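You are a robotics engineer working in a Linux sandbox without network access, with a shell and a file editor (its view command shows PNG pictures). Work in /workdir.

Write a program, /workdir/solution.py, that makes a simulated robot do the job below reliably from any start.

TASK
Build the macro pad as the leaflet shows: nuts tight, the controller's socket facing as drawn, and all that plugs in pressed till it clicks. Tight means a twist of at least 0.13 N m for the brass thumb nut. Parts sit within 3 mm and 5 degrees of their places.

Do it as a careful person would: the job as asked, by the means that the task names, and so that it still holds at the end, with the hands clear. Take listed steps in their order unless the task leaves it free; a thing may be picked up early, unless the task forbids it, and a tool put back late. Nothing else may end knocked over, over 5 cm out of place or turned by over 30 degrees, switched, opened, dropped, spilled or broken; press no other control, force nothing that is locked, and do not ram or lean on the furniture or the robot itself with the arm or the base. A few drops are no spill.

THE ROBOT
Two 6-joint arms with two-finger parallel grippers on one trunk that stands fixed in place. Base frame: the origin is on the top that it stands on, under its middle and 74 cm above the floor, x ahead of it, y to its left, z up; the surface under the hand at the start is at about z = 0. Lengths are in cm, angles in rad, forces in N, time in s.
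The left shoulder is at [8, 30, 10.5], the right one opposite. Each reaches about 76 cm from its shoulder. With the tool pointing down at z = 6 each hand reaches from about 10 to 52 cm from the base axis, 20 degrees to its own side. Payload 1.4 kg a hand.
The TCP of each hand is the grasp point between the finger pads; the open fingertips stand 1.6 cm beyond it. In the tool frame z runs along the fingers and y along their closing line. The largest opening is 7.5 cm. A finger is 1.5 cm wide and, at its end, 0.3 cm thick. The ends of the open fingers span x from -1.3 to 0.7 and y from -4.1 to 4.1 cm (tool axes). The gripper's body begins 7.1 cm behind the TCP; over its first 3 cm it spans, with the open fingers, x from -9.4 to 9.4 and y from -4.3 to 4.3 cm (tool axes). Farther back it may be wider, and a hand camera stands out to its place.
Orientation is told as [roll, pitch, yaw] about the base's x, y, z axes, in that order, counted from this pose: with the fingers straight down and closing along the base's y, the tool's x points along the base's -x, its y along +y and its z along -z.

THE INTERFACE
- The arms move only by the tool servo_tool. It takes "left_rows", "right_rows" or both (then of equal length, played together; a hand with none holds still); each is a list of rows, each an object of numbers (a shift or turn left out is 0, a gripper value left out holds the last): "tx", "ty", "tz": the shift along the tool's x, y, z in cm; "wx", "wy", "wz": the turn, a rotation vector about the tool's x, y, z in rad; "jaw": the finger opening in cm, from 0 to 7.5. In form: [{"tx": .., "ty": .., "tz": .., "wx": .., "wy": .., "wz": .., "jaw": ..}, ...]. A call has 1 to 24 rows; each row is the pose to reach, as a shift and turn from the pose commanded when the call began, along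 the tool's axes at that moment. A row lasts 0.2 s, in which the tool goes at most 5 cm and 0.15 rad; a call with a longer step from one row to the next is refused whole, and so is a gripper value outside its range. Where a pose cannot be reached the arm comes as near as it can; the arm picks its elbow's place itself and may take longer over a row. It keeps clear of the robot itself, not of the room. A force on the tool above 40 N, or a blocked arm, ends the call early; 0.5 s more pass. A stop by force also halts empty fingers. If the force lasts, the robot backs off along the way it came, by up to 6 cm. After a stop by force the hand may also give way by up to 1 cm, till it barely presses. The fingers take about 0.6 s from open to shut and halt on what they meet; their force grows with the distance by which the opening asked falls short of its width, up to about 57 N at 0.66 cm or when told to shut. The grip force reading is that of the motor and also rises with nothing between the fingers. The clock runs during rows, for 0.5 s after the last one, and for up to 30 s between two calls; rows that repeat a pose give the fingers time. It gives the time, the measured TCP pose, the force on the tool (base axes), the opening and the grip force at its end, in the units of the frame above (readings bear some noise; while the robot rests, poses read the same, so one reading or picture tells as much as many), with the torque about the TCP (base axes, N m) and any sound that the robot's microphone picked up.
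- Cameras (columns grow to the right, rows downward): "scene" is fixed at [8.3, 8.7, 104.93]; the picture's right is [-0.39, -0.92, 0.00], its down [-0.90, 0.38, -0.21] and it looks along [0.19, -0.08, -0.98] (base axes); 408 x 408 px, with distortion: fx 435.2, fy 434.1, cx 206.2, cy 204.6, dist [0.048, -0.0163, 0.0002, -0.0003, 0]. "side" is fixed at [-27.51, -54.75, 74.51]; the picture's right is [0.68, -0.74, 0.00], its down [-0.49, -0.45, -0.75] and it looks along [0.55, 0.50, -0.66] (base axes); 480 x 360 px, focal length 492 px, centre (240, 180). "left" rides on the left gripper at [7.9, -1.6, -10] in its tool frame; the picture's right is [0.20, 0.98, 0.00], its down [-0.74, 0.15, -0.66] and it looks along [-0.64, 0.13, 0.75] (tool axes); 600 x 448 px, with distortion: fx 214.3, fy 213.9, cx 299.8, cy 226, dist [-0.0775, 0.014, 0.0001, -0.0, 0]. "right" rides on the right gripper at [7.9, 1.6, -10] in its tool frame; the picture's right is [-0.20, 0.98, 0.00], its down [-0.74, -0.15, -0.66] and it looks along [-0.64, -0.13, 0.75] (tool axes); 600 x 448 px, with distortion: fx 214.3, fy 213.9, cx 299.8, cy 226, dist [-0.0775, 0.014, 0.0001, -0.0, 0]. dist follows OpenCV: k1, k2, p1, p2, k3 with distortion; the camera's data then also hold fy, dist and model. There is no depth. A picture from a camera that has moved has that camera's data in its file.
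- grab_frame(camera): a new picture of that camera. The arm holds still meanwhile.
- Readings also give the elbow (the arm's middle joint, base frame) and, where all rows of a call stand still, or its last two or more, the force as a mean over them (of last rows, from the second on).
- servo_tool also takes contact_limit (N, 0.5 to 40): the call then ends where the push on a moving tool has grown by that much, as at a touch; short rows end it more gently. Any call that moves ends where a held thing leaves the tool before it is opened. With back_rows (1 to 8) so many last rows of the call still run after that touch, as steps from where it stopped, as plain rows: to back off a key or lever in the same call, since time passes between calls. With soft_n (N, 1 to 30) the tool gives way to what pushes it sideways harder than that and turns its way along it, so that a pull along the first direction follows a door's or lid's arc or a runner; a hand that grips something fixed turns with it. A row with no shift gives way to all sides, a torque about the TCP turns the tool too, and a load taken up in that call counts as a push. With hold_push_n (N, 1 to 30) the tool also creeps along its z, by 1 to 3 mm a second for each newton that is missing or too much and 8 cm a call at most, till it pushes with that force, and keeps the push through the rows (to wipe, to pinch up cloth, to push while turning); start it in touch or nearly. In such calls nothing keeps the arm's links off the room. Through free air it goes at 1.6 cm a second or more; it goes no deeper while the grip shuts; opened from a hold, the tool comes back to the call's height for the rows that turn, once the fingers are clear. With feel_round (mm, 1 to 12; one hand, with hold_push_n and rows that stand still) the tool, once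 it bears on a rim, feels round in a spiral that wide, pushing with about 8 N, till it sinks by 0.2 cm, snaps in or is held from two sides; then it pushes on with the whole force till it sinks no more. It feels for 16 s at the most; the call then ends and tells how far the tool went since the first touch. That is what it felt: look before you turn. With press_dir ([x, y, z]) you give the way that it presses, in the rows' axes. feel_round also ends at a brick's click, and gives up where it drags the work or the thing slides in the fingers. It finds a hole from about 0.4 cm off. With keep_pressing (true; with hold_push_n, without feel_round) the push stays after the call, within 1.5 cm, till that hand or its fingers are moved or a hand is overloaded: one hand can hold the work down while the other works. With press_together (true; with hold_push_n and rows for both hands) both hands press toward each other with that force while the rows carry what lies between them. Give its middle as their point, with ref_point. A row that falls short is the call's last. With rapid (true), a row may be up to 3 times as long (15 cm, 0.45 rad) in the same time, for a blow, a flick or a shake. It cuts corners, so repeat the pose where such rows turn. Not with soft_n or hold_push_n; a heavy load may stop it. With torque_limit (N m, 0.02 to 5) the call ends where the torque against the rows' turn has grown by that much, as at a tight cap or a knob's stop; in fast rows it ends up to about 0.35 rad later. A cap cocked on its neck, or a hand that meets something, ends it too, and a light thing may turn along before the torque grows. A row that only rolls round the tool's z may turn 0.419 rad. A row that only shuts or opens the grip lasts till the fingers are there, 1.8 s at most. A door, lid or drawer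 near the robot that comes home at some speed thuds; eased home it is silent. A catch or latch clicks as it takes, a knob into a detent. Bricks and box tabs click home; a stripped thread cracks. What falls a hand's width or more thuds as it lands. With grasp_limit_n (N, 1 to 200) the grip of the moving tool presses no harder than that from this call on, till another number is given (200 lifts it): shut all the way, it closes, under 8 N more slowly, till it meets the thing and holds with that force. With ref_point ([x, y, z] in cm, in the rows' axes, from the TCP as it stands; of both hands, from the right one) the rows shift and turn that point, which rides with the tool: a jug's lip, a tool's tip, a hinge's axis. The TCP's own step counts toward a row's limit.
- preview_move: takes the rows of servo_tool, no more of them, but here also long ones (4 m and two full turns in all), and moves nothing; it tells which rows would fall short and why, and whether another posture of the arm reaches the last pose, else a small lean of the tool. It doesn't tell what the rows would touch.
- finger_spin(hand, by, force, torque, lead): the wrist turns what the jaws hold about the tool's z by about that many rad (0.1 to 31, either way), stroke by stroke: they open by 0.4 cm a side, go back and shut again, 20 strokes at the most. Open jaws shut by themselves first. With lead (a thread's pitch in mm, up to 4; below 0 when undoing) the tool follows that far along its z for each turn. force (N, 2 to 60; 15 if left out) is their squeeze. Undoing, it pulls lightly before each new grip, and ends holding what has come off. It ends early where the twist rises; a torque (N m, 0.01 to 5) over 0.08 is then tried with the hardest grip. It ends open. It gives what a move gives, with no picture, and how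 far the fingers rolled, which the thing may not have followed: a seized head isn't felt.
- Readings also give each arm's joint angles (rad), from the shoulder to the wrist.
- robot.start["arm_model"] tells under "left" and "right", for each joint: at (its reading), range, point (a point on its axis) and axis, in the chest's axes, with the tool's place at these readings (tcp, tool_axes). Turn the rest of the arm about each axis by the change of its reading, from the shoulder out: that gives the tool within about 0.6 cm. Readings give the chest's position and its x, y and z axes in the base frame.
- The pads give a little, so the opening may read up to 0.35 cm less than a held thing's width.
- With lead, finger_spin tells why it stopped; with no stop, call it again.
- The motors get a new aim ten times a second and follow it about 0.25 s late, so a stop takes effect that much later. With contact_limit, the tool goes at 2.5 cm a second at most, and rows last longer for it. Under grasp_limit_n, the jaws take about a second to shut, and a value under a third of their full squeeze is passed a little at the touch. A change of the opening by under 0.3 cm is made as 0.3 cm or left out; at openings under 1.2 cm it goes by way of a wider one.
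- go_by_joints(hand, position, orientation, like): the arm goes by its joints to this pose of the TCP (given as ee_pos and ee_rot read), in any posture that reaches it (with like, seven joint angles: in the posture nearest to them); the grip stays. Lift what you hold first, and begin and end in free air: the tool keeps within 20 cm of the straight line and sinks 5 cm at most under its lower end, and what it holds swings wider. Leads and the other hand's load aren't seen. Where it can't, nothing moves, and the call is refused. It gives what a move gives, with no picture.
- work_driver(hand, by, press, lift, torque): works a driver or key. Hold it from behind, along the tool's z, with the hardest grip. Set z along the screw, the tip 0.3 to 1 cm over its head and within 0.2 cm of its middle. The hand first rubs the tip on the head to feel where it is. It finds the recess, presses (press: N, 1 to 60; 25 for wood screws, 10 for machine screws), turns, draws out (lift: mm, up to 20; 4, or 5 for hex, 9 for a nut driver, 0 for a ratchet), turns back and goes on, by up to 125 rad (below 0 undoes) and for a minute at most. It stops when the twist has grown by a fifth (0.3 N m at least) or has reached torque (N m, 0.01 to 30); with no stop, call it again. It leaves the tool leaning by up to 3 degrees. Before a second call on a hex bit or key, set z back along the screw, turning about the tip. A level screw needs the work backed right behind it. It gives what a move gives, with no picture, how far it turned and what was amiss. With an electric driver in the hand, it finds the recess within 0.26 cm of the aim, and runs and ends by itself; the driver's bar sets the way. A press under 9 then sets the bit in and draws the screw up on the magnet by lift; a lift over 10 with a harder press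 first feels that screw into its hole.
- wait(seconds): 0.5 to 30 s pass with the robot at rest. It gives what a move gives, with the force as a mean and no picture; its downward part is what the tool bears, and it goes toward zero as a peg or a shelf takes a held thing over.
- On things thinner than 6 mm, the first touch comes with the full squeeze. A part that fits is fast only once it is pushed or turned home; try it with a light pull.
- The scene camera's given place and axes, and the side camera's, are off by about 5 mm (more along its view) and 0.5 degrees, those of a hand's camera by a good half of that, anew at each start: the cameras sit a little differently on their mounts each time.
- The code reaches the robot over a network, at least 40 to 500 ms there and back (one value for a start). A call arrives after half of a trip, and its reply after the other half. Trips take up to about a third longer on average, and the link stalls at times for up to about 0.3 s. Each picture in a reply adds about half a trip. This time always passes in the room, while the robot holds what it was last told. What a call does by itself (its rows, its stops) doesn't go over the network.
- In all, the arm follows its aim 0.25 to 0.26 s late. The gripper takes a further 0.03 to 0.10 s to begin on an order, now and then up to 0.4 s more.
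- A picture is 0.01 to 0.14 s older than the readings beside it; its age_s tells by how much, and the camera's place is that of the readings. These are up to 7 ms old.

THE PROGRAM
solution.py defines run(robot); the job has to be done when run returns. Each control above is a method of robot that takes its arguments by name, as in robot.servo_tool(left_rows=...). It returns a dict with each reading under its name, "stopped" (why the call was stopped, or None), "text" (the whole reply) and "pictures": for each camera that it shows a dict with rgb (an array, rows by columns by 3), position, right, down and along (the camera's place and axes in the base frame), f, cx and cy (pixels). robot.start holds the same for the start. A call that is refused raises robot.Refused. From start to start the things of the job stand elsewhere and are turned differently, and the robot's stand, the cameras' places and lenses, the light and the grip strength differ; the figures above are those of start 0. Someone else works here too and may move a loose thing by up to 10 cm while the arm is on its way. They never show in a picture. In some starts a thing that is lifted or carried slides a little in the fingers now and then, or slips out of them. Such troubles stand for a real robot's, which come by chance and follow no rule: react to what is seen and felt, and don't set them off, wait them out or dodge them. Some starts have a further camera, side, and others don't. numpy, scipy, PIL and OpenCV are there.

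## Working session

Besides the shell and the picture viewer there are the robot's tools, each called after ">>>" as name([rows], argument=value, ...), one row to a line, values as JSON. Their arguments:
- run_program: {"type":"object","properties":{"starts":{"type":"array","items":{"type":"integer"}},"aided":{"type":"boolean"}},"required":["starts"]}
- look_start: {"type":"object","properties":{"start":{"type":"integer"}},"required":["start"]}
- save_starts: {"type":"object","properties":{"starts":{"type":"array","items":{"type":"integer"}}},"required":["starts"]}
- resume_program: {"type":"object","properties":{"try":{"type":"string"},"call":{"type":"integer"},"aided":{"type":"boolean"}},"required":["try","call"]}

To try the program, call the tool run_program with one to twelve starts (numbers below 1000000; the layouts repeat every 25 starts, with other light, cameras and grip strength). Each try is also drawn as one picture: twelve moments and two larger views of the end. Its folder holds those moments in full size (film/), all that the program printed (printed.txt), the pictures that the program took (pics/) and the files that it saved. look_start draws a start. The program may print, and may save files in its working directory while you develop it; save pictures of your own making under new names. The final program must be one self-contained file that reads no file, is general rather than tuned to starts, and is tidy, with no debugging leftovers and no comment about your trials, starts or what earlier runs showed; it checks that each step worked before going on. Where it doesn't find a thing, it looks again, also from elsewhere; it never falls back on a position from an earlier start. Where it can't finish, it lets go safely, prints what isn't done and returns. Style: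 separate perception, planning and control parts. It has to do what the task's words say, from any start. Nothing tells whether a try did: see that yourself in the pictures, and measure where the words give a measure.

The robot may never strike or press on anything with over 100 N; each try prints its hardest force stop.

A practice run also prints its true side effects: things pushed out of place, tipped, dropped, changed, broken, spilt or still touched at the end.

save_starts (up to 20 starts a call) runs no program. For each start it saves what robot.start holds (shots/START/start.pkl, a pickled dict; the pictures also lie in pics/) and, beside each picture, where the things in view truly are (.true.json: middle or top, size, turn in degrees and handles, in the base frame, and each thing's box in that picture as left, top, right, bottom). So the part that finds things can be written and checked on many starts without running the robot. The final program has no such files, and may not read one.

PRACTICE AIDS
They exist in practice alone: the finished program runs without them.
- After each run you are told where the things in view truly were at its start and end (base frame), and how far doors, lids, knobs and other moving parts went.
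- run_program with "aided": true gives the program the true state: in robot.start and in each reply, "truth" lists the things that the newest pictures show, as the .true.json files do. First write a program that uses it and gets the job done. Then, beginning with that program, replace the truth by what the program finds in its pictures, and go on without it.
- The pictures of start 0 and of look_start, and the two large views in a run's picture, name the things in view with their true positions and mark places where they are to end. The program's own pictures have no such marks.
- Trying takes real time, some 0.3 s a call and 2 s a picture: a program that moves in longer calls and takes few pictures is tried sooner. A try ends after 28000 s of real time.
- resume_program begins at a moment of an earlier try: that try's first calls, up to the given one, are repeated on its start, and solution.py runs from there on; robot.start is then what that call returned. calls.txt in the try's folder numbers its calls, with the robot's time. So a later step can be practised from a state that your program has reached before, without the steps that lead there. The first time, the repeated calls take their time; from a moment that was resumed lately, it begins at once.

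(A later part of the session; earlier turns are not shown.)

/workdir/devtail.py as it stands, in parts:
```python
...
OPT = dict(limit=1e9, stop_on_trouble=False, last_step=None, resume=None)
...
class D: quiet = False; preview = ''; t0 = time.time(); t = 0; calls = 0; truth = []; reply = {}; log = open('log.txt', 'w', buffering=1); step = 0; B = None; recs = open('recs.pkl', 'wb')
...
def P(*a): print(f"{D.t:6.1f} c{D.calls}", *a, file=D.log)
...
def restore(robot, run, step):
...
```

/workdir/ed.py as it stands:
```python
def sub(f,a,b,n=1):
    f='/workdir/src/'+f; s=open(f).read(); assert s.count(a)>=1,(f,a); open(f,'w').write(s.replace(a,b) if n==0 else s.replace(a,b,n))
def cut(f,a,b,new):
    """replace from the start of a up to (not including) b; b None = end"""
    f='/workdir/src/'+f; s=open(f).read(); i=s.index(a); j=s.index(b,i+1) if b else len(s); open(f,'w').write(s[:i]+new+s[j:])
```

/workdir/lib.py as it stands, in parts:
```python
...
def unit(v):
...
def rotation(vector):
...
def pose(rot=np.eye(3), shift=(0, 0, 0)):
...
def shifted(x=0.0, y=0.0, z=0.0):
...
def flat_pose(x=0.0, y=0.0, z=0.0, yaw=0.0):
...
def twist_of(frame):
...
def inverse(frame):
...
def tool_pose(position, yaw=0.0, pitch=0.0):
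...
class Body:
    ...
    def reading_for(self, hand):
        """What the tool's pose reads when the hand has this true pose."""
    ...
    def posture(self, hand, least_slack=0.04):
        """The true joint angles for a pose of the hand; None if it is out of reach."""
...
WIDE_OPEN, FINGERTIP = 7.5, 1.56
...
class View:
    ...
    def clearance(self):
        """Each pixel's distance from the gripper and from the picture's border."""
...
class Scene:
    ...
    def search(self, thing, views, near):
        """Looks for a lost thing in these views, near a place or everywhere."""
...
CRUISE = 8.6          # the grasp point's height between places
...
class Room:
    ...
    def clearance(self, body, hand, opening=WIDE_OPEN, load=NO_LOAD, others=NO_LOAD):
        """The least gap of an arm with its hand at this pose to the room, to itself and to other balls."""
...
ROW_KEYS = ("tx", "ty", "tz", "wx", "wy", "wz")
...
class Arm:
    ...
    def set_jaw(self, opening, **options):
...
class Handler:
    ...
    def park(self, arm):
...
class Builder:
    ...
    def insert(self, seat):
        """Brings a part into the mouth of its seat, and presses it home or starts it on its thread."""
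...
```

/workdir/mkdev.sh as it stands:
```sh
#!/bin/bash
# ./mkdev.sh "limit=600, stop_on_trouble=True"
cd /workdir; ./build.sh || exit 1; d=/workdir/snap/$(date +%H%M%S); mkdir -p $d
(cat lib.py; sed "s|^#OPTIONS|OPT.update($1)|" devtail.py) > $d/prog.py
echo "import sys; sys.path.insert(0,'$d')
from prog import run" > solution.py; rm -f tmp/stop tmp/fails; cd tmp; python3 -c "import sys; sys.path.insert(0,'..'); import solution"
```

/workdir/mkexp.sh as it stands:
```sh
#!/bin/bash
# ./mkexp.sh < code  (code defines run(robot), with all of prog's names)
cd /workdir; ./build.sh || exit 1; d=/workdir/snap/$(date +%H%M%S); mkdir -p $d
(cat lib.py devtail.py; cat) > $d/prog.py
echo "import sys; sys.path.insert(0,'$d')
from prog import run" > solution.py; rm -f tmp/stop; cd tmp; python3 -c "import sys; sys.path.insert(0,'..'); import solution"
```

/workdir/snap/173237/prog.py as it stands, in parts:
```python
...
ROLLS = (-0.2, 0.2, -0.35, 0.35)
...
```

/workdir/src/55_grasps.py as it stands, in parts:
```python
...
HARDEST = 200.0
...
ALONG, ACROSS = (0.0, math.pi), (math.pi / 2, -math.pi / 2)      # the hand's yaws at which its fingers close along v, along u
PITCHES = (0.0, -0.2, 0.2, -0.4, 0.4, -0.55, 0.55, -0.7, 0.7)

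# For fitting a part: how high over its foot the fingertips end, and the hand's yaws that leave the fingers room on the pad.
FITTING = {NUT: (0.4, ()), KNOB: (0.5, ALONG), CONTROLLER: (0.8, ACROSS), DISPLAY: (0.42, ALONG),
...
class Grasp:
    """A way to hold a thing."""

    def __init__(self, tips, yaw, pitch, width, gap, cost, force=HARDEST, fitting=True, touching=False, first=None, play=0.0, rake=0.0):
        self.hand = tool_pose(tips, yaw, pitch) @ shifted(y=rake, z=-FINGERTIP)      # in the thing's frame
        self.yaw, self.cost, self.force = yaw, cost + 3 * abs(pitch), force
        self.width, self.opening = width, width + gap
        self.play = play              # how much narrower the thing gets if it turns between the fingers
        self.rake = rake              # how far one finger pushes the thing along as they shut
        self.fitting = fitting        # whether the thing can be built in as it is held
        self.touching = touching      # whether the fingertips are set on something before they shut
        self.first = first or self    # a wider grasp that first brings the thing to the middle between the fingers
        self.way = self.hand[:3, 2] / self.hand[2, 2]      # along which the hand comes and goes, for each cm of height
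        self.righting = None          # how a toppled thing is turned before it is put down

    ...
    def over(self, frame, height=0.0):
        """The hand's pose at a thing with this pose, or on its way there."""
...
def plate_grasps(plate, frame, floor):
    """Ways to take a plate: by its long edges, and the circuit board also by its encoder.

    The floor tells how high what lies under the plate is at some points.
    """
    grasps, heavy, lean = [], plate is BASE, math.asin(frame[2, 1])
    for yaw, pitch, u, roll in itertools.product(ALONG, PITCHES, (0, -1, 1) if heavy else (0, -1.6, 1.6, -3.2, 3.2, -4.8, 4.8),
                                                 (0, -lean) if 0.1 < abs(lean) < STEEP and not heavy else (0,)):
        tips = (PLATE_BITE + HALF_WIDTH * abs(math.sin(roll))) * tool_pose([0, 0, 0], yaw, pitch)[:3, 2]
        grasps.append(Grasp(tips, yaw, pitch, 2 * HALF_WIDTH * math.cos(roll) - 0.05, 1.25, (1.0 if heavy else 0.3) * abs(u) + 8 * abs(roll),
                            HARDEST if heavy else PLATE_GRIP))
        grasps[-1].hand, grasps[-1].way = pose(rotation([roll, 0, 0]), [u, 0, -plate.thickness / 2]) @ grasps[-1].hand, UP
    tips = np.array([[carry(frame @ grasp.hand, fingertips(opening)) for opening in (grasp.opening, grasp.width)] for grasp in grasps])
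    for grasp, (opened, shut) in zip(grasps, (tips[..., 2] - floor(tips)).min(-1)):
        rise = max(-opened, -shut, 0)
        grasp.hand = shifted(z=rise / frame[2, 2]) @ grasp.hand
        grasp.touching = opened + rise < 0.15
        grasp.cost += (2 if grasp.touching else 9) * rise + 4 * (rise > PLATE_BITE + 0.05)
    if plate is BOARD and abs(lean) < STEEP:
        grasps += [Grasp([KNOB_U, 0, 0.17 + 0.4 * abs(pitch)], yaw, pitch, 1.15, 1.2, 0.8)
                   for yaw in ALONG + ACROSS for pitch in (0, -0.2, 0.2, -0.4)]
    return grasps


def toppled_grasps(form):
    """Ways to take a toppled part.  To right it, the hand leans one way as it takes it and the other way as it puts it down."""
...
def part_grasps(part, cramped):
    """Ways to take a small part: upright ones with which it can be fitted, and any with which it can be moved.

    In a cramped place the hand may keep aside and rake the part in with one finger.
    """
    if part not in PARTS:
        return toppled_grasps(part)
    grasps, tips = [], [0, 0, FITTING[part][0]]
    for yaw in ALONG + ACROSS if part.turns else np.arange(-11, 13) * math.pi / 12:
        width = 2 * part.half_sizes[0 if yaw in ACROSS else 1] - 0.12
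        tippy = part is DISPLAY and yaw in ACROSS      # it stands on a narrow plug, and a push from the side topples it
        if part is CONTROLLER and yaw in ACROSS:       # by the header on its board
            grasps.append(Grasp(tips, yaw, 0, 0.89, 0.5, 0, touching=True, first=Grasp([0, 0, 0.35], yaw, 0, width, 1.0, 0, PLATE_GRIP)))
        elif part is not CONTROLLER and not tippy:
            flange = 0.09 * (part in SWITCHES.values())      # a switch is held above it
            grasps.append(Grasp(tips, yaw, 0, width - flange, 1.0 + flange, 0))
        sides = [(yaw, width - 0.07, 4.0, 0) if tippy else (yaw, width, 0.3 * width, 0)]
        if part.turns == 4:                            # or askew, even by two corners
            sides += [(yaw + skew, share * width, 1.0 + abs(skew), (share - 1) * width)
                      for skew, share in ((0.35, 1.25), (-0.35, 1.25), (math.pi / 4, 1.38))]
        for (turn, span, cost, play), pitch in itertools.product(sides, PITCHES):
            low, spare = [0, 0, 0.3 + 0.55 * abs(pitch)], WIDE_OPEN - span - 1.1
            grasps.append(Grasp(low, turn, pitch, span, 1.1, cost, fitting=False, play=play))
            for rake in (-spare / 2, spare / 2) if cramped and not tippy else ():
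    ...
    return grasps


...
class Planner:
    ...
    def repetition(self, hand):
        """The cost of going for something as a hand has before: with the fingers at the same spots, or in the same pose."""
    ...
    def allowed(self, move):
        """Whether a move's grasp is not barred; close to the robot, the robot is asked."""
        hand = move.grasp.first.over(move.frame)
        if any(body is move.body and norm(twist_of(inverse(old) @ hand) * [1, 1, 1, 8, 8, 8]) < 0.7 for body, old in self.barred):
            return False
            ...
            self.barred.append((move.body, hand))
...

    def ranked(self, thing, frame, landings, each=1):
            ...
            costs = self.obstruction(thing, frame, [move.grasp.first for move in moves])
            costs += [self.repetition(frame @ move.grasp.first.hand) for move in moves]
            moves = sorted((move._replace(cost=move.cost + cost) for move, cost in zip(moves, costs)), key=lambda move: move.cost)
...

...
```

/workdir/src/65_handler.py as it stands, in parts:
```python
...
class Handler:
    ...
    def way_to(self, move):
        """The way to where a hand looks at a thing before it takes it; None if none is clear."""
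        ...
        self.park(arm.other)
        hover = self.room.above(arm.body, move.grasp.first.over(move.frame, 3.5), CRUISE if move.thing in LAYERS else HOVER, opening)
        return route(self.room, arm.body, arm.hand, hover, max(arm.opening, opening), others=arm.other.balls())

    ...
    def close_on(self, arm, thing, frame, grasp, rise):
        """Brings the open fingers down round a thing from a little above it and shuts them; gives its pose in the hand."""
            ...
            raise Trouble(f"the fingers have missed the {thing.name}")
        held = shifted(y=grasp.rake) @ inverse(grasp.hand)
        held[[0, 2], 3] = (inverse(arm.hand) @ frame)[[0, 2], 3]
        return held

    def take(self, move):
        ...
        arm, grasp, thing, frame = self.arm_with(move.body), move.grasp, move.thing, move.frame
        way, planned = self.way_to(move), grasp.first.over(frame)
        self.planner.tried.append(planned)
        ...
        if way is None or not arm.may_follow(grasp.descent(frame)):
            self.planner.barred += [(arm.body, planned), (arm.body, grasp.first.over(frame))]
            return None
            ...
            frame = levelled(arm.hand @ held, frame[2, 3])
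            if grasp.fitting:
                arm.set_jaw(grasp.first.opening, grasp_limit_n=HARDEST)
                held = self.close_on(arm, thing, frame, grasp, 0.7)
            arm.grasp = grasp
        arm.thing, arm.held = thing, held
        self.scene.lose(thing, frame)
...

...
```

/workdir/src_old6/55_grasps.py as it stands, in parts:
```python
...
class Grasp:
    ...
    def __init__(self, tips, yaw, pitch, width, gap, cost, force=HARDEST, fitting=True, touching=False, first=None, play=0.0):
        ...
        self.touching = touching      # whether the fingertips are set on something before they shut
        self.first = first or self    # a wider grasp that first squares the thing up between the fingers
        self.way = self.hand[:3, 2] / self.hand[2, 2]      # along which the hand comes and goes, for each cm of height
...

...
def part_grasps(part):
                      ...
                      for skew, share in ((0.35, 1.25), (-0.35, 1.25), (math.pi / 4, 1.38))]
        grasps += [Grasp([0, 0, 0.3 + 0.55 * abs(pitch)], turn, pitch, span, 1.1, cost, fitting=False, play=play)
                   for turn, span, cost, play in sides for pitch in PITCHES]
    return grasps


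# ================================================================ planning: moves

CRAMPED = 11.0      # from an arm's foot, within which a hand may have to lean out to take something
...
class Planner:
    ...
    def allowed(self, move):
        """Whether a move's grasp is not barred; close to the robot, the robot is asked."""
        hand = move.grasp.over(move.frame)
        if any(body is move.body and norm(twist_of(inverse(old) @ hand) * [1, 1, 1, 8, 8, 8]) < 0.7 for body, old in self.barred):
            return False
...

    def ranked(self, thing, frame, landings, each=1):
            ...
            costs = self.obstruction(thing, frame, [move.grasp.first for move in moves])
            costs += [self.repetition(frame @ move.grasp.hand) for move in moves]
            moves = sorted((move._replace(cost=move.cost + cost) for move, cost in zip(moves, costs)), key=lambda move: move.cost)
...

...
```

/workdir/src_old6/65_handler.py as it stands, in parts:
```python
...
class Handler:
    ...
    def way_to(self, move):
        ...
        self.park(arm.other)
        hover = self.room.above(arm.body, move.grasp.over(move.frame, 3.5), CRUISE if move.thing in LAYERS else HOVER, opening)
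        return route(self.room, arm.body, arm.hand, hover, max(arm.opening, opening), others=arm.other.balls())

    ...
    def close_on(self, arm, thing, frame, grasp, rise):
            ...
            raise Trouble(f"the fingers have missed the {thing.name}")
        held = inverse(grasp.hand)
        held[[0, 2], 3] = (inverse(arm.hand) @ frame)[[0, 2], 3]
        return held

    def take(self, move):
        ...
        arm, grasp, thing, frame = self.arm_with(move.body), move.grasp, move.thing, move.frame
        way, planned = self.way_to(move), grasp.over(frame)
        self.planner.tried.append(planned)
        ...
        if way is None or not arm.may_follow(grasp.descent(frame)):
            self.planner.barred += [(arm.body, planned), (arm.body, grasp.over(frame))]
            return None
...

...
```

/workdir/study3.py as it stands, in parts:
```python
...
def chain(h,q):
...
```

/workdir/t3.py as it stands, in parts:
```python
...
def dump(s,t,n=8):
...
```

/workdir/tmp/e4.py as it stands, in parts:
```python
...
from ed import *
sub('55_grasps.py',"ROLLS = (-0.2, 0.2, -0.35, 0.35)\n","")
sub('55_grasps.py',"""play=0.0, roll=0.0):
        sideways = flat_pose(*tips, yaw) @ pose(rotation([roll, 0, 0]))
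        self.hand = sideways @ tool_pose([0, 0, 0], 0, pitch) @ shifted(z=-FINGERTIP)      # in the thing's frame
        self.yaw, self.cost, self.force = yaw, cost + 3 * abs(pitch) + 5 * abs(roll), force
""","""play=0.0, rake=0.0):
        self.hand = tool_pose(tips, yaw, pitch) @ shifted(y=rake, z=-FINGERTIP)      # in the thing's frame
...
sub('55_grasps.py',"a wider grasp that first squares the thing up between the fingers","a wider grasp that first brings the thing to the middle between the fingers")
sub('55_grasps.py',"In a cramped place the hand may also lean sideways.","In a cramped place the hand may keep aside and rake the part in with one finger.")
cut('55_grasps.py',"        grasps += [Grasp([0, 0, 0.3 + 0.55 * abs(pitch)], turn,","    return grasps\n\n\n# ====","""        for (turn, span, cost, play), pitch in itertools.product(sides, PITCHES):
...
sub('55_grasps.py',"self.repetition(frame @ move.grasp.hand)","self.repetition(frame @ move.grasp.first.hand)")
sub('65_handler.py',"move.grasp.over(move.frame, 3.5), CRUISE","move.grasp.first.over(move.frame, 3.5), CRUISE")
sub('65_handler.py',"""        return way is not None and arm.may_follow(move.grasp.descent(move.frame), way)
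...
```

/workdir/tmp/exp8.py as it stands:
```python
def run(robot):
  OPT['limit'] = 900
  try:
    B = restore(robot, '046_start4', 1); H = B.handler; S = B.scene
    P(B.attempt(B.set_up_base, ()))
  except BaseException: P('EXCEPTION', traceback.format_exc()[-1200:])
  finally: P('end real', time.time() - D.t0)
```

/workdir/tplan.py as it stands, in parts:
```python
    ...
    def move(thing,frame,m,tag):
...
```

```bash
cd /workdir && cut -c1-230 runs/056_start4/log.txt | head -70
```

```text
  64.8 c3   permits False right cost 1.8 yaw -90 lean [ 0.   -0.42] z 2.0 right hand would fall short: row 14, 15, 16, 17, 18 (row 14: the arm would meet the robot's body; short by 1.2 cm and 0.052 rad; no clear posture reac
  64.8 c4   permits False right cost 2.2 yaw -90 lean [ 0.   -0.61] z 1.9 right hand would fall short: row 14, 15, 16, 17, 18 (row 14: the arm would meet the robot's body; short by 0.9 cm and 0.052 rad; no clear posture reac
  66.1 c6   permits False right cost 2.5 yaw -75 lean [ 0.05 -0.2 ] z 1.9 right hand would fall short: row 13, 14, 15, 16, 17 (row 13: the arm would meet the robot's body; short by 0.6 cm and 0.017 rad; no clear posture reac
  66.1 c7   permits False right cost 2.8 yaw -90 lean [ 0.   -0.42] z 2.0 right hand would fall short: row 14, 15, 16, 17, 18 (row 14: the arm would meet the robot's body; short by 1.0 cm and 0.052 rad; no clear posture reac
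  66.1 c8   permits False right cost 2.8 yaw -75 lean [ 0.11 -0.41] z 2.0 right hand would fall short: row 13, 14, 15, 16, 17 (row 13: the arm would meet the robot's body; short by 0.6 cm and 0.035 rad; no clear posture reac
  67.8 c10   permits False right cost 3.0 yaw -75 lean [ 0.16 -0.59] z 1.9 right hand would fall short: row 14, 15, 16, 17 (row 14: the arm would meet the robot's body; short by 2.3 cm and 0.017 rad; no clear posture reaches 
  67.8 c11   permits False right cost 3.0 yaw -75 lean [ 0.05 -0.2 ] z 1.9 right hand would fall short: row 13, 14, 15, 16, 17 (row 13: the arm would meet the robot's body; short by 0.6 cm and 0.017 rad; no clear posture reac
  67.8 c12   permits False right cost 3.1 yaw -90 lean [ 0.  -0.2] z 1.9 right hand would fall short: row 15, 16, 17, 18 (row 15: the arm would meet the robot's body; short by 2.4 cm and 0.0 rad; no clear posture reaches th
  67.8 c13   permits False right cost 3.2 yaw -105 lean [-0.11 -0.41] z 2.0 right hand would fall short: row 15, 16, 17, 18, 19 (row 15: the arm would meet the robot's body; short by 1.4 cm and 0.052 rad; no clear posture reac
  69.5 c15   permits False right cost 3.3 yaw -75 lean [ 0.16 -0.59] z 1.9 right hand would fall short: row 14, 15, 16, 17 (row 14: the arm would meet the robot's body; short by 2.3 cm and 0.017 rad; no clear posture reaches 
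  69.5 c16   permits False right cost 3.3 yaw -90 lean [ 0.   -0.61] z 1.9 right hand would fall short: row 14, 15, 16, 17, 18 (row 14: the arm would meet the robot's body; short by 0.9 cm and 0.052 rad; no clear posture reac
  70.8 c18   permits False right cost 3.3 yaw -75 lean [ 0.11 -0.41] z 2.0 right hand would fall short: row 13, 14, 15, 16, 17 (row 13: the arm would meet the robot's body; short by 0.7 cm and 0.035 rad; no clear posture reac
  71.9 c20   permits False right cost 3.3 yaw -60 lean [ 0.1  -0.18] z 1.9 right hand would fall short: row 12, 13, 14, 15, 16 (row 12: the arm would meet the robot's body; short by 0.6 cm and 0.035 rad; no clear posture reac
  71.9 c21   permits False right cost 3.4 yaw -60 lean [ 0.21 -0.37] z 2.0 right hand would fall short: row 13, 14, 15, 16 (row 13: the arm would meet the robot's body; short by 2.1 cm and 0.0 rad; no clear posture reaches th
  71.9 c22   permits False right cost 3.4 yaw -60 lean [ 0.31 -0.53] z 1.9 right hand would fall short: row 13, 14, 15, 16 (row 13: the arm would meet the robot's body; short by 0.5 cm and 0.0 rad; no clear posture reaches th
  73.3 c24   permits False right cost 3.5 yaw -105 lean [-0.16 -0.59] z 1.9 right hand would fall short: row 15, 16, 17, 18, 19 (row 15: the arm would meet the robot's body; short by 1.4 cm and 0.07 rad; no clear posture reach
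  74.6 c26   permits False right cost 3.8 yaw -60 lean [-0. -0.] z 1.9 right hand would fall short: row 13, 14, 15, 16 (row 13: the arm would meet the robot's body; short by 1.3 cm and 0.0 rad; no clear posture reaches th
  74.6 c27   permits False right cost 3.8 yaw -90 lean [ 0.  -0.2] z 1.9 right hand would fall short: row 15, 16, 17, 18 (row 15: the arm would meet the robot's body; short by 2.3 cm and 0.0 rad; no clear posture reaches th
  74.6 c28   permits False right cost 4.1 yaw 30 lean [0.37 0.21] z 2.0 right hand would fall short: row 14, 15, 16 (row 14: the arm would meet the robot's body; short by 1.1 cm and 0.0 rad; no clear posture reaches the la
  74.6 c29   permits False right cost 4.1 yaw -105 lean [-0.11 -0.41] z 2.0 right hand would fall short: row 15, 16, 17, 18, 19 (row 15: the arm would meet the robot's body; short by 1.6 cm and 0.052 rad; no clear posture reac
  76.2 c31   permits False right cost 4.2 yaw -60 lean [ 0.31 -0.53] z 1.9 right hand would fall short: row 13, 14, 15, 16 (row 13: the arm would meet the robot's body; short by 1.2 cm and 0.0 rad; no clear posture reaches th
  77.5 c33   permits False right cost 4.2 yaw 15 lean [0.2  0.05] z 1.9 right hand would fall short: row 15, 16, 17, 18 (row 15: the arm would meet the robot's body; short by 0.8 cm and 0.0 rad; no clear posture reaches th
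  78.8 c35   permits False right cost 4.5 yaw -90 lean [ 0.   -0.84] z 1.9 right hand would fall short: row 14, 15, 16, 17, 18 (row 14: the arm would meet the robot's body; short by 0.9 cm and 0.087 rad; no clear posture reac
  78.8 c36   permits False right cost 4.6 yaw -75 lean [ 0.22 -0.81] z 1.9 right hand would fall short: row 14, 15, 16, 17 (row 14: the arm would meet the robot's body; short by 2.1 cm and 0.0 rad; no clear posture reaches th
  78.8 c37   permits False right cost 4.6 yaw -60 lean [ 0.42 -0.73] z 1.9 right hand would fall short: row 14, 15, 16 (row 14: the arm would meet the robot's body; short by 0.8 cm and 0.0 rad; no clear posture reaches the la
  80.4 c39   permits False right cost 4.7 yaw 30 lean [0.53 0.31] z 1.9 right hand would fall short: row 16 (row 16: the arm would meet the robot's body; short by 0.7 cm and 0.0 rad; no clear posture reaches the last pose 
  80.4 c40   permits False right cost 4.8 yaw 15 lean [0.41 0.11] z 2.0 right hand would fall short: row 16, 17, 18 (row 16: the arm would meet the robot's body; short by 0.8 cm and 0.0 rad; no clear posture reaches the la
  80.4 c41   permits False right cost 4.8 yaw -45 lean [ 0.43 -0.43] z 1.9 right hand would fall short: row 14, 15 (row 14: the arm would meet the robot's body; short by 0.4 cm and 0.0 rad; no clear posture reaches the last p
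  80.4 c42   permits False right cost 5.2 yaw 15 lean [0.59 0.16] z 1.9 right hand would fall short: row 17, 18 (row 17: the arm would meet the robot's body; short by 1.3 cm and 0.0 rad; no clear posture reaches the last p
  80.4 c43   permits False right cost 5.3 yaw -105 lean [-0.16 -0.59] z 1.9 right hand would fall short: row 15, 16, 17, 18, 19 (row 15: the arm would meet the robot's body; short by 1.0 cm and 0.052 rad; no clear posture reac
  82.2 c45   permits False right cost 5.4 yaw -120 lean [-0.31 -0.53] z 1.9 right hand would fall short: row 17, 18, 19, 20 (row 17: the arm would meet the robot's body; short by 3.1 cm and 0.0 rad; no clear posture reaches th
  83.5 c47   permits False right cost 5.6 yaw -75 lean [ 0.22 -0.81] z 1.9 right hand would fall short: row 14, 15, 16, 17 (row 14: the arm would meet the robot's body; short by 2.1 cm and 0.0 rad; no clear posture reaches th
  84.8 c49   permits False right cost 5.6 yaw -105 lean [-0.22 -0.81] z 1.9 right hand would fall short: row 15, 16, 17, 18, 19 (row 15: the arm would meet the robot's body; short by 0.8 cm and 0.105 rad; no clear posture reac
  86.2 c51   permits False right cost 6.3 yaw -90 lean [ 0.   -0.84] z 1.9 right hand would fall short: row 14, 15, 16, 17, 18 (row 14: the arm would meet the robot's body; short by 1.0 cm and 0.105 rad; no clear posture reac
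  87.5 c53   permits False right cost 7.1 yaw -120 lean [-0.42 -0.73] z 1.9 right hand would fall short: row 16, 17, 18, 19, 20 (row 16: the arm would meet the robot's body; short by 1.3 cm and 0.105 rad; no clear posture reac
  87.5 c54   permits False right cost 8.9 yaw -45 lean [ 0.6 -0.6] z 1.9 right hand would fall short: row 15 (row 15: the arm would meet the robot's body; short by 0.5 cm and 0.0 rad; no clear posture reaches the last pose 
  89.0 c56   permits False right cost 9.6 yaw -60 lean [ 0.42 -0.73] z 1.9 right hand would fall short: row 14, 15, 16 (row 14: the arm would meet the robot's body; short by 0.9 cm and 0.0 rad; no clear posture reaches the la
  89.0 c57   permits False right cost 10.2 yaw 45 lean [0.43 0.43] z 1.9 right hand would fall short: row 12, 13, 14 (row 12: the arm would meet the robot's body; short by 1.3 cm and 0.0 rad; no clear posture reaches the la
  89.0 c58   permits False right cost 10.3 yaw -120 lean [-0.31 -0.53] z 1.9 right hand would fall short: row 17, 18, 19, 20 (row 17: the arm would meet the robot's body; short by 3.1 cm and 0.017 rad; no clear posture reaches 
  89.0 c59   permits False right cost 10.5 yaw -45 lean [ 0.6 -0.6] z 1.9 right hand would fall short: row 15 (row 15: the arm would meet the robot's body; short by 0.6 cm and 0.0 rad; no clear posture reaches the last pose 
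  89.0 c60   permits False right cost 11.2 yaw -75 lean [ 0.22 -0.81] z 1.9 right hand would fall short: row 13, 14, 15, 16, 17 (row 13: the arm would meet the robot's body; short by 0.6 cm and 0.087 rad; no clear posture reac
  89.0 c61   permits False right cost 11.2 yaw -120 lean [-0.42 -0.73] z 1.9 right hand would fall short: row 16, 17, 18, 19, 20 (row 16: the arm would meet the robot's body; short by 0.9 cm and 0.07 rad; no clear posture reach
  89.0 c62   permits True right cost 11.3 yaw -30 lean [ 0.73 -0.42] z 1.9 
  89.0 c63   permits False right cost 11.6 yaw -90 lean [ 0.   -0.84] z 1.9 right hand would fall short: row 14, 15, 16, 17, 18 (row 14: the arm would meet the robot's body; short by 0.8 cm and 0.105 rad; no clear posture reac
  89.0 c64   permits False right cost 11.9 yaw -105 lean [-0.22 -0.81] z 1.9 right hand would fall short: row 15, 16, 17, 18, 19 (row 15: the arm would meet the robot's body; short by 1.0 cm and 0.087 rad; no clear posture reac
  89.0 c65   permits False right cost 12.8 yaw 0 lean [ 0.84 -0.  ] z 1.9 right hand would fall short: row 20 (row 20: the arm would meet the robot's body; short by 0.6 cm and 0.0 rad; no clear posture reaches the last pose 
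  89.0 c66   permits False right cost 13.1 yaw 15 lean [0.81 0.22] z 1.9 right hand would fall short: row 18 (row 18: the arm would meet the robot's body; short by 0.7 cm and 0.0 rad; no clear posture reaches the last pose 
  89.0 c66 take knob [ 11.55 -35.26   0.  ] y-4 t0.0 right cost 11.3 yaw -30 at [ 0.87 -0.5   1.88] pitch 40 fit=False touch=False
  99.5 c68   confirm [ 0.01  0.03  0.    0.    0.   -0.  ] true ? ['ob 0.88']
 104.1 c74 TROUBLE something beside the knob is in the fingers' way ['attempt', 'bring_out', 'put_aside', 'take', 'close_on']
 104.1 c74    fingers [ 14.2  -34.22   2.57] y146 t141.1 w7.43 gf0.0 F[1.7, -9.2, 23.1]
 107.3 c78   permits False right cost 7.4 yaw -135 lean [-0.6 -0.6] z 1.9 right hand would fall short: row 15, 16, 17, 18, 19 (row 15: the arm would meet the robot's body; short by 1.1 cm and 0.07 rad; no clear posture reach
 108.8 c80   permits False right cost 9.2 yaw -120 lean [-0.21 -0.37] z 2.0 right hand would fall short: row 14, 15, 16, 17, 18 (row 14: the arm would meet the robot's body; short by 1.1 cm and 0.0 rad; no clear posture reache
 108.8 c81   permits False right cost 11.6 yaw -135 lean [-0.6 -0.6] z 1.9 right hand would fall short: row 16, 17, 18, 19, 20 (row 16: the arm would meet the robot's body; short by 0.9 cm and 0.017 rad; no clear posture reac
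 108.8 c82   permits True right cost 13.6 yaw -30 lean [ 0.73 -0.42] z 1.9 
 108.8 c82 take knob [ 11.57 -35.22   0.  ] y1 t0.0 right cost 13.6 yaw -30 at [ 0.87 -0.5   1.88] pitch 40 fit=False touch=False
 115.2 c84   confirm [-0.03 -0.01  0.    0.    0.    0.  ] true ? ['ob 0.88']
 119.1 c89    ! ["right hand out of reach, approached as far as the arm can: row 1 (row 1: the arm would meet the robot's body; short by 0.6 cm and 0.0 rad)"]
 119.1 c89 TROUBLE something beside the knob is in the fingers' way ['attempt', 'bring_out', 'put_aside', 'take', 'close_on']
 119.1 c89    fingers [ 14.19 -34.05   2.6 ] y151 t141.2 w7.46 gf0.1 F[4.1, -4.3, 15.3]
 120.3 c92   permits True right cost 15.0 yaw -30 lean [ 0.73 -0.42] z 1.9 
 120.3 c92 take knob [ 11.54 -35.23   0.  ] y-1 t0.0 right cost 15.0 yaw -30 at [ 0.87 -0.5   1.88] pitch 40 fit=False touch=False
 127.6 c94   confirm [-0.03 -0.07  0.    0.    0.    0.  ] true ? ['ob 0.88']
 131.5 c99    ! ["right hand out of reach, approached as far as the arm can: row 1 (row 1: the arm would meet the robot's body; short by 0.6 cm and 0.017 rad)"]
 131.5 c99 TROUBLE something beside the knob is in the fingers' way ['attempt', 'bring_out', 'put_aside', 'take', 'close_on']
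 131.5 c99    fingers [ 14.12 -34.25   2.58] y149 t141.3 w7.43 gf0.1 F[2.6, -6.2, 17.0]
 132.7 c102   permits True right cost 16.8 yaw -30 lean [ 0.73 -0.42] z 1.9 
 132.7 c102 take knob [ 11.51 -35.29   0.  ] y-1 t0.0 right cost 16.8 yaw -30 at [ 0.87 -0.5   1.88] pitch 40 fit=False touch=False
 140.0 c104   confirm [0.   0.06 0.   0.   0.   0.  ] true ? ['ob 0.87']
 143.9 c109    ! ["right hand out of reach, approached as far as the arm can: row 1 (row 1: the arm would meet the robot's body; short by 0.6 cm and 0.0 rad)"]
```

```bash
cd /workdir && grep -n "KNOB =" -A3 src/25_kit.py; grep -n "NUT =" -A3 src/25_kit.py; cat > tmp/exp11.py <<'EOF'
def run(robot):
  OPT['limit'] = 900
  try:
    B = restore(robot, '046_start4', 1); H = B.handler; S = B.scene; arm = H.right; D.quiet = True
    H.park(arm); k = np.array([11.55, -35.26]); out = unit(k - arm.body.chain.foot); res = []
    for jaw, rakes in ((2.6, (0,)), (7.5, (-2.4, 2.4))):
        arm.set_jaw(jaw)
        for yaw, pitch, roll, rake in itertools.product(np.radians(np.arange(-150, 76, 22.5)), (-0.2, 0.1, 0.35, 0.55), (0, -.25, .25, -.45, .45), rakes):
            h = flat_pose(*k, 0.5 + 0.55 * abs(pitch) + abs(roll), yaw) @ pose(rotation([roll, 0, 0])) @ tool_pose([0, 0, 0], 0, pitch) @ shifted(y=rake, z=-FINGERTIP)
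            if rake and (h[:2, 3] - k) @ out < 0.5: continue
            if (h[:2, 2] @ out) > 0.1 or arm.body.posture(h) is None: continue
            ds = [9, 7, 5, 4] + list(np.arange(3, -2.6, -0.3))
            hs = [shifted(*d * out, 5 * (d > 8)) @ h for d in ds]
            rows = [dict(zip(ROW_KEYS, twist_of(inverse(arm.reading) @ arm.body.reading_for(x)).tolist())) for x in hs]
            t = arm.robot.preview_move(right_rows=rows)['text']
            m = re.search(r"fall short: row ([\d, ]+)", t); bad = [int(x) for x in m[1].replace(' ', '').split(',') if x] if m else []
            good = [ds[i] for i in range(len(ds)) if i + 1 not in bad]
            res.append((min(good, default=9), np.degrees(yaw), pitch, roll, rake, H.room.clearance(arm.body, h, jaw)))
    for r in sorted(res)[:70]: P(np.round(r, 2))
    pickle.dump(res, open('res.pkl', 'wb'))
  except BaseException: P('EXCEPTION', traceback.format_exc()[-1200:])
  finally: P('end real', time.time() - D.t0)
EOF
./mkexp.sh < tmp/exp11.py
```

```text
166:KNOB = Part("knob", ("black", "neutral"), 0, [disc(1.0, 0, 1.48), disc(0.9, 1.58)], share=0.2, least=0.7)
167-CONTROLLER = Part("controller", ("blue", "sheen"), 1, [slab(0.9, 1.7, 0.64, 0.8)],
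168-                  [slab(0.42, 0.33, 0.8, 1.1, v=1.45)] + [slab(0.06, 0.8, 0.8, 1.2, u=u) for u in (-0.42, 0.42)]
169-                  + [slab(0.48, 0.06, 0.8, 1.2, v=v) for v in (-0.74, 0.74)], share=0.1, least=0.4)
165:NUT = Part("nut", ("yellow", "glare"), 0, [disc(0.87, 0.3, 1.23), disc(0.8, 1.3)], [disc(0.2, 1.3)], share=0.05)
166-KNOB = Part("knob", ("black", "neutral"), 0, [disc(1.0, 0, 1.48), disc(0.9, 1.58)], share=0.2, least=0.7)
167-CONTROLLER = Part("controller", ("blue", "sheen"), 1, [slab(0.9, 1.7, 0.64, 0.8)],
168-                  [slab(0.42, 0.33, 0.8, 1.1, v=1.45)] + [slab(0.06, 0.8, 0.8, 1.2, u=u) for u in (-0.42, 0.42)]
```

>>> resume_program(try="046_start4", call=34, aided=true)

```text
start 4: the program ran to its end; ended at 98 s after 304 calls; force stops 0; side effects: none; picture: runs/057_start4/film.png
truly, at the start (base frame, cm): macro pad base middle [24.2, -38.0, 1.6], turned -90.0 degrees; cork sheet middle [38.3, -38.7, 1.3], turned -87.0 degrees; green circuit board middle [26.6, -66.8, 2.3], turned -19.0 degrees; white spacer middle [39.6, -61.5, 1.3], turned -90.0 degrees; macro pad switch plate middle [23.9, -14.7, 1.4], turned -87.0 degrees; orange top frame middle [37.2, -15.1, 1.4], turned -80.0 degrees; brass thumb nut middle [31.6, -41.9, 0.7], turned -157.0 degrees; brass thumb nut middle [44.9, -15.4, 0.7], turned -163.0 degrees; blue controller board middle [33.2, -54.4, 0.6], turned -173.0 degrees; small display middle [45.6, -55.7, 0.5], turned 35.0 degrees; red key switch middle [17.0, -40.1, 0.8], turned -153.0 degrees; yellow key switch middle [12.0, -56.3, 0.8], turned 144.0 degrees; green key switch middle [13.6, -48.8, 0.8], turned -49.0 degrees; blue key switch middle [31.0, -30.1, 0.8], turned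 64.0 degrees; red keycap middle [10.5, -20.4, 0.6], turned 30.0 degrees; green keycap middle [15.9, -5.5, 0.6], turned -137.0 degrees
truly, at the end (base frame, cm): macro pad base middle [24.2, -38.0, 1.6], turned -90.0 degrees; cork sheet middle [38.3, -38.7, 1.3], turned -87.0 degrees; green circuit board middle [26.6, -66.8, 2.3], turned -19.0 degrees; white spacer middle [39.6, -61.5, 1.3], turned -90.0 degrees; macro pad switch plate middle [23.9, -14.7, 1.4], turned -87.0 degrees; orange top frame middle [37.2, -15.1, 1.4], turned -80.0 degrees; brass thumb nut middle [31.6, -41.9, 0.7], turned -157.0 degrees; brass thumb nut middle [44.9, -15.4, 0.7], turned -163.0 degrees; blue controller board middle [33.2, -54.4, 0.6], turned -173.0 degrees; small display middle [45.6, -55.7, 0.5], turned 35.0 degrees; red key switch middle [17.0, -40.1, 0.8], turned -153.0 degrees; yellow key switch middle [12.0, -56.3, 0.8], turned 144.0 degrees; green key switch middle [13.6, -48.8, 0.8], turned -49.0 degrees; blue key switch middle [31.0, -30.1, 0.8], turned 64.0 degrees; red keycap middle [10.5, -20.4, 0.6], turned 30.0 degrees; green keycap middle [15.9, -5.5, 0.6], turned -137.0 degrees
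```

```bash
cd /workdir && cut -c14-230 runs/057_start4/log.txt | head -74
```

```text
 -2.1  -15.     0.35   0.45  -2.4    1.93]
 -2.1  -15.     0.55   0.45  -2.4    0.  ]
-2.1   7.5   0.55  0.25 -2.4   1.14]
 -1.8  -37.5    0.55   0.45  -2.4    0.  ]
-1.8   7.5   0.35  0.45 -2.4   1.93]
-1.8   7.5   0.35  0.45  0.    2.  ]
-1.8   7.5   0.55  0.45 -2.4   0.  ]
-1.8   7.5   0.55  0.45  0.    1.05]
-1.8  30.    0.55  0.45 -2.4   0.  ]
-1.8  30.    0.55  0.45  0.    0.37]
 -1.5  -15.     0.55   0.45   0.     1.05]
-1.5  30.    0.35  0.45 -2.4   1.58]
-1.5  30.    0.35  0.45  0.    1.63]
-1.5  30.    0.55  0.25 -2.4   1.14]
-1.5  30.    0.55  0.25  0.    0.49]
 -1.2  -15.     0.55   0.25  -2.4    1.14]
-1.2   7.5   0.35  0.25 -2.4   1.89]
-1.2  52.5   0.55  0.45 -2.4  -1.98]
-1.2  52.5   0.55  0.45  0.   -0.94]
 -0.9  -60.     0.1   -0.45   0.     1.71]
 -0.9  -37.5    0.35  -0.45   0.     1.24]
 -0.9  -37.5    0.55  -0.45   0.     1.05]
 -0.9  -37.5    0.55  -0.45   2.4    0.  ]
 -0.9  -37.5    0.55  -0.25   0.     0.69]
 -0.9  -37.5    0.55  -0.25   2.4    1.14]
 -0.9  -15.     0.1    0.45  -2.4    1.74]
-0.9  52.5   0.35  0.45 -2.4   0.7 ]
-0.9  52.5   0.35  0.45  0.    0.77]
 -0.6  -60.     0.1   -0.45   2.4    1.77]
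 -0.6  -60.     0.35  -0.45   0.     2.64]
 -0.6  -60.     0.35  -0.45   2.4    1.92]
 -0.6  -60.     0.55  -0.45   0.     1.05]
 -0.6  -60.     0.55  -0.45   2.4    0.  ]
 -0.6  -15.     0.35   0.45   0.     1.62]
-0.6   7.5   0.1   0.45 -2.4   1.57]
-0.6  30.    0.1   0.45 -2.4   1.24]
-0.6  30.    0.1   0.45  0.    1.28]
-0.6  30.    0.55  0.   -2.4   1.15]
-0.6  52.5   0.1   0.45 -2.4   0.67]
-0.6  52.5   0.1   0.45  0.    0.72]
 -0.3  -82.5    0.1   -0.45   0.     1.67]
 -0.3  -82.5    0.1   -0.45   2.4    1.68]
 -0.3  -82.5    0.35  -0.45   0.     2.2 ]
 -0.3  -60.     0.55  -0.25   0.     1.74]
 -0.3  -15.     0.1    0.25  -2.4    0.86]
 -0.3  -15.     0.35   0.25  -2.4    1.23]
-0.3   7.5   0.1   0.45  0.    1.59]
-0.3   7.5   0.55  0.25  0.    1.19]
-0.3  30.    0.35  0.25  0.    1.08]
  0.   -82.5    0.35  -0.45   2.4    1.93]
  0.   -82.5    0.55  -0.45   0.     1.05]
  0.   -82.5    0.55  -0.45   2.4    0.  ]
  0.   -60.     0.1   -0.25   0.     0.8 ]
  0.   -60.     0.35  -0.25   0.     1.58]
  0.   -60.     0.35  -0.25   2.4    2.66]
  0.   -60.     0.55  -0.25   2.4    1.14]
  0.   -37.5    0.35   0.45  -2.4    1.08]
  0.   -15.     0.1    0.45   0.     1.17]
0.   7.5  0.35 0.25 0.   1.21]
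 0.   30.    0.35  0.25 -2.4   1.01]
 0.   52.5   0.55  0.25 -2.4  -0.84]
 0.   52.5   0.55  0.25  0.    0.42]
 0.   75.   -0.2   0.45 -2.4   0.16]
 0.   75.    0.35  0.45  0.   -0.32]
 0.   75.    0.55  0.45 -2.4  -0.45]
 0.   75.    0.55  0.45  0.   -0.38]
   0.3  -105.     -0.2    -0.45    0.      0.55]
   0.3  -105.     -0.2    -0.45    2.4     0.51]
  0.3  -82.5    0.1   -0.25   0.     0.94]
  0.3  -82.5    0.35  -0.25   0.     2.16]
nd real 206.7684268951416
```

```bash
cd /workdir && cat > tmp/e5.py <<'EOF'
import sys; sys.path.insert(0,'/workdir')
from ed import *
sub('55_grasps.py',"-0.55, 0.55, -0.7, 0.7)\n","-0.55, 0.55, -0.7, 0.7)\nROLLS = (-0.2, 0.2, -0.3, 0.3, -0.38, 0.38)\n")
sub('55_grasps.py',"""play=0.0, rake=0.0):
        self.hand = tool_pose(tips, yaw, pitch) @ shifted(y=rake, z=-FINGERTIP)      # in the thing's frame
        self.yaw, self.cost, self.force = yaw, cost + 3 * abs(pitch), force
""","""play=0.0, roll=0.0):
        sideways = flat_pose(*tips, yaw) @ pose(rotation([roll, 0, 0]))
        self.hand = sideways @ tool_pose([0, 0, 0], 0, pitch) @ shifted(z=-FINGERTIP)      # in the thing's frame
        self.yaw, self.cost, self.force = yaw, cost + 3 * abs(pitch) + 5 * abs(roll), force
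""")
sub('55_grasps.py',"""        self.rake = rake              # how far one finger pushes the thing along as they shut
""","")
sub('55_grasps.py',"a wider grasp that first brings the thing to the middle between the fingers","a wider grasp that first squares the thing up between the fingers")
sub('55_grasps.py',"In a cramped place the hand may keep aside and rake the part in with one finger.","In a cramped place the hand may also lean sideways.")
cut('55_grasps.py',"        for (turn, span, cost, play), pitch in itertools.product(sides, PITCHES):","    return grasps\n\n\n# ====","""        grasps += [Grasp([0, 0, 0.3 + 0.55 * abs(pitch)], turn, pitch, span, 1.1, cost, fitting=False, play=play)
                   for turn, span, cost, play in sides for pitch in PITCHES]
        for pitch, roll in itertools.product((0, 0.2, 0.4, 0.55), ROLLS if cramped and not tippy else ()):
            height = 0.15 + 0.55 * pitch + 1.7 * abs(roll)
            if height + abs(roll) < part.top - 0.05:
                grasps.append(Grasp([0, 0, height], yaw, pitch, width + 0.1, 1.0, 1.0, fitting=False, play=0.1, roll=roll))
""")
sub('55_grasps.py',"""        hand = move.grasp.first.over(move.frame)
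        if any(body""","""        hand = move.grasp.over(move.frame)
        if any(body""")
sub('55_grasps.py',"self.repetition(frame @ move.grasp.first.hand)","self.repetition(frame @ move.grasp.hand)")
sub('65_handler.py',"move.grasp.first.over(move.frame, 3.5), CRUISE","move.grasp.over(move.frame, 3.5), CRUISE")
sub('65_handler.py',"""        held = shifted(y=grasp.rake) @ inverse(grasp.hand)
""","""        held = inverse(grasp.hand)
""")
sub('65_handler.py',"self.way_to(move), grasp.first.over(frame)","self.way_to(move), grasp.over(frame)")
sub('65_handler.py',"(arm.body, grasp.first.over(frame))]","(arm.body, grasp.over(frame))]")
sub('65_handler.py',"""            if grasp.fitting:
                arm.set_jaw(grasp.first.opening, grasp_limit_n=HARDEST)
                held = self.close_on(arm, thing, frame, grasp, 0.7)
            arm.grasp = grasp
""","""            arm.set_jaw(grasp.first.opening, grasp_limit_n=HARDEST)
            held = self.close_on(arm, thing, frame, grasp, 0.7)
""")
EOF
python3 tmp/e5.py; ./mkexp.sh < tmp/exp8.py
```

```text
(no output)
```

>>> resume_program(try="046_start4", call=34, aided=true)

```text
start 4: the program ran to its end; ended at 120 s after 83 calls; force stops 0; side effects: none; picture: runs/058_start4/film.png
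truly, at the start (base frame, cm): macro pad base middle [24.2, -38.0, 1.6], turned -90.0 degrees; cork sheet middle [38.3, -38.7, 1.3], turned -87.0 degrees; green circuit board middle [26.6, -66.8, 2.3], turned -19.0 degrees; white spacer middle [39.6, -61.5, 1.3], turned -90.0 degrees; macro pad switch plate middle [23.9, -14.7, 1.4], turned -87.0 degrees; orange top frame middle [37.2, -15.1, 1.4], turned -80.0 degrees; brass thumb nut middle [31.6, -41.9, 0.7], turned -157.0 degrees; brass thumb nut middle [44.9, -15.4, 0.7], turned -163.0 degrees; blue controller board middle [33.2, -54.4, 0.6], turned -173.0 degrees; small display middle [45.6, -55.7, 0.5], turned 35.0 degrees; red key switch middle [17.0, -40.1, 0.8], turned -153.0 degrees; yellow key switch middle [12.0, -56.3, 0.8], turned 144.0 degrees; green key switch middle [13.6, -48.8, 0.8], turned -49.0 degrees; blue key switch middle [31.0, -30.1, 0.8], turned 64.0 degrees; red keycap middle [10.5, -20.4, 0.6], turned 30.0 degrees; green keycap middle [15.9, -5.5, 0.6], turned -137.0 degrees
truly, at the end (base frame, cm): macro pad base middle [24.2, -38.0, 1.6], turned -90.0 degrees; cork sheet middle [38.3, -38.7, 1.3], turned -87.0 degrees; green circuit board middle [26.6, -66.8, 2.3], turned -19.0 degrees; white spacer middle [39.6, -61.5, 1.3], turned -90.0 degrees; macro pad switch plate middle [23.9, -14.7, 1.4], turned -87.0 degrees; orange top frame middle [37.2, -15.1, 1.4], turned -80.0 degrees; brass thumb nut middle [31.6, -41.9, 0.7], turned -157.0 degrees; brass thumb nut middle [44.9, -15.4, 0.7], turned -163.0 degrees; blue controller board middle [33.2, -54.4, 0.6], turned -173.0 degrees; small display middle [45.6, -55.7, 0.5], turned 35.0 degrees; red key switch middle [17.0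, -40.1, 0.8], turned -153.0 degrees; yellow key switch middle [12.0, -56.3, 0.8], turned 144.0 degrees; green key switch middle [13.6, -48.8, 0.8], turned -49.0 degrees; blue key switch middle [31.0, -30.1, 0.8], turned 64.0 degrees; red keycap middle [16.1, -12.9, 0.6], turned 30.0 degrees; green keycap middle [15.9, -5.5, 0.6], turned -137.0 degrees
```

```bash
cd /workdir && grep -c "permits False" runs/058_start4/log.txt; grep -v "permits False" runs/058_start4/log.txt | cut -c1-230 | head -50
```

```text
34
  65.3 c23   permits True right cost 3.6 yaw 0 lean [ 0.22 -0.4 ] z 2.3 
  65.3 c24   permits True right cost 3.7 yaw 30 lean [0.47 0.04] z 2.1 
  65.3 c24 take knob [ 11.55 -35.26   0.  ] y-4 t0.0 right cost 3.6 yaw 0 at [ 0.31 -0.57  2.33] pitch 24 fit=False touch=False
  72.1 c26   confirm [0.16 0.11 0.   0.   0.   0.  ] true ? ['ob 0.96']
  78.6 c33   shut w1.87 tips 1.04 moved 0.22
  78.6 c33   closed w1.87 gf51.6 F[1.4, -0.9, 5.5] [ 0.13 -0.11 -0.32  0.64  0.04  0.28]
  80.2 c35   in hand ok 15/21 [ 0.    0.19  0.08 -0.    0.   -0.  ] true ?
  80.2 c35   taken w1.85 gf51.9 F[-0.5, 0.3, -0.9] held [ 0.04  0.33 -0.32  0.    0.    0.  ] true ?
  80.2 c35 put knob [ 18. -51.   0.] y-34 t0.0
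  89.8 c43   put [ 18.04 -51.06   0.  ] y-34 t0.0 true ?
  89.8 c45   permits True right cost 1.2 yaw 0 lean [ 0.2 -0. ] z 1.9 
  89.8 c46   permits True right cost 1.8 yaw 0 lean [ 0.42 -0.  ] z 2.0 
  97.2 c63 take red keycap [ 10.37 -20.67   0.  ] y31 t0.0 right cost 1.2 yaw 0 at [0.31 0.   1.94] pitch 11 fit=False touch=False
 100.8 c65   confirm [ 0.01  0.    0.    0.    0.   -0.04] true-bel [0.13 0.26 0.06] dy-1 tilt0 ['ap 0.99']
 108.9 c74   shut w1.67 tips 0.32 moved 0.01
 108.9 c74   closed w1.67 gf52.8 F[-0.5, -0.5, -1.2] [ 0.02  0.06  0.06 -0.07  0.14  0.06]
 110.5 c76   in hand ok 17/17 [ 0.01  0.03  0.01  0.   -0.   -0.  ] true-bel [0.   0.27 0.12] dy-1 tilt1
 110.5 c76   taken w1.67 gf52.4 F[0.2, -0.4, -0.7] held [ 0.03  0.03  0.05 -0.   -0.    0.  ] true-bel [-0.01  0.26  0.11] dy-1 tilt1
 110.5 c76 put red keycap [ 16. -13.   0.] y31 t0.0
 119.5 c83   put [ 16.02 -13.11   0.  ] y31 t0.0 true-bel [0.08 0.21 0.06] dy-1 tilt0
 119.5 c83 search red keycap 1 views: [ 16.07 -13.13   0.  ] y31 t0.0 true-bel [0.03 0.23 0.06] dy-1 tilt0
 119.5 c83 None
 119.5 c83 end real 114.90348148345947
```

```bash
cd /workdir && rm -rf src_old7 && cp -r src src_old7 && ./mkdev.sh "limit=6600, go_on=True, most_fails=7"; df -h /workdir | tail -1
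```

```text
/dev/vda        252G  7.4G   74G  10% /
```

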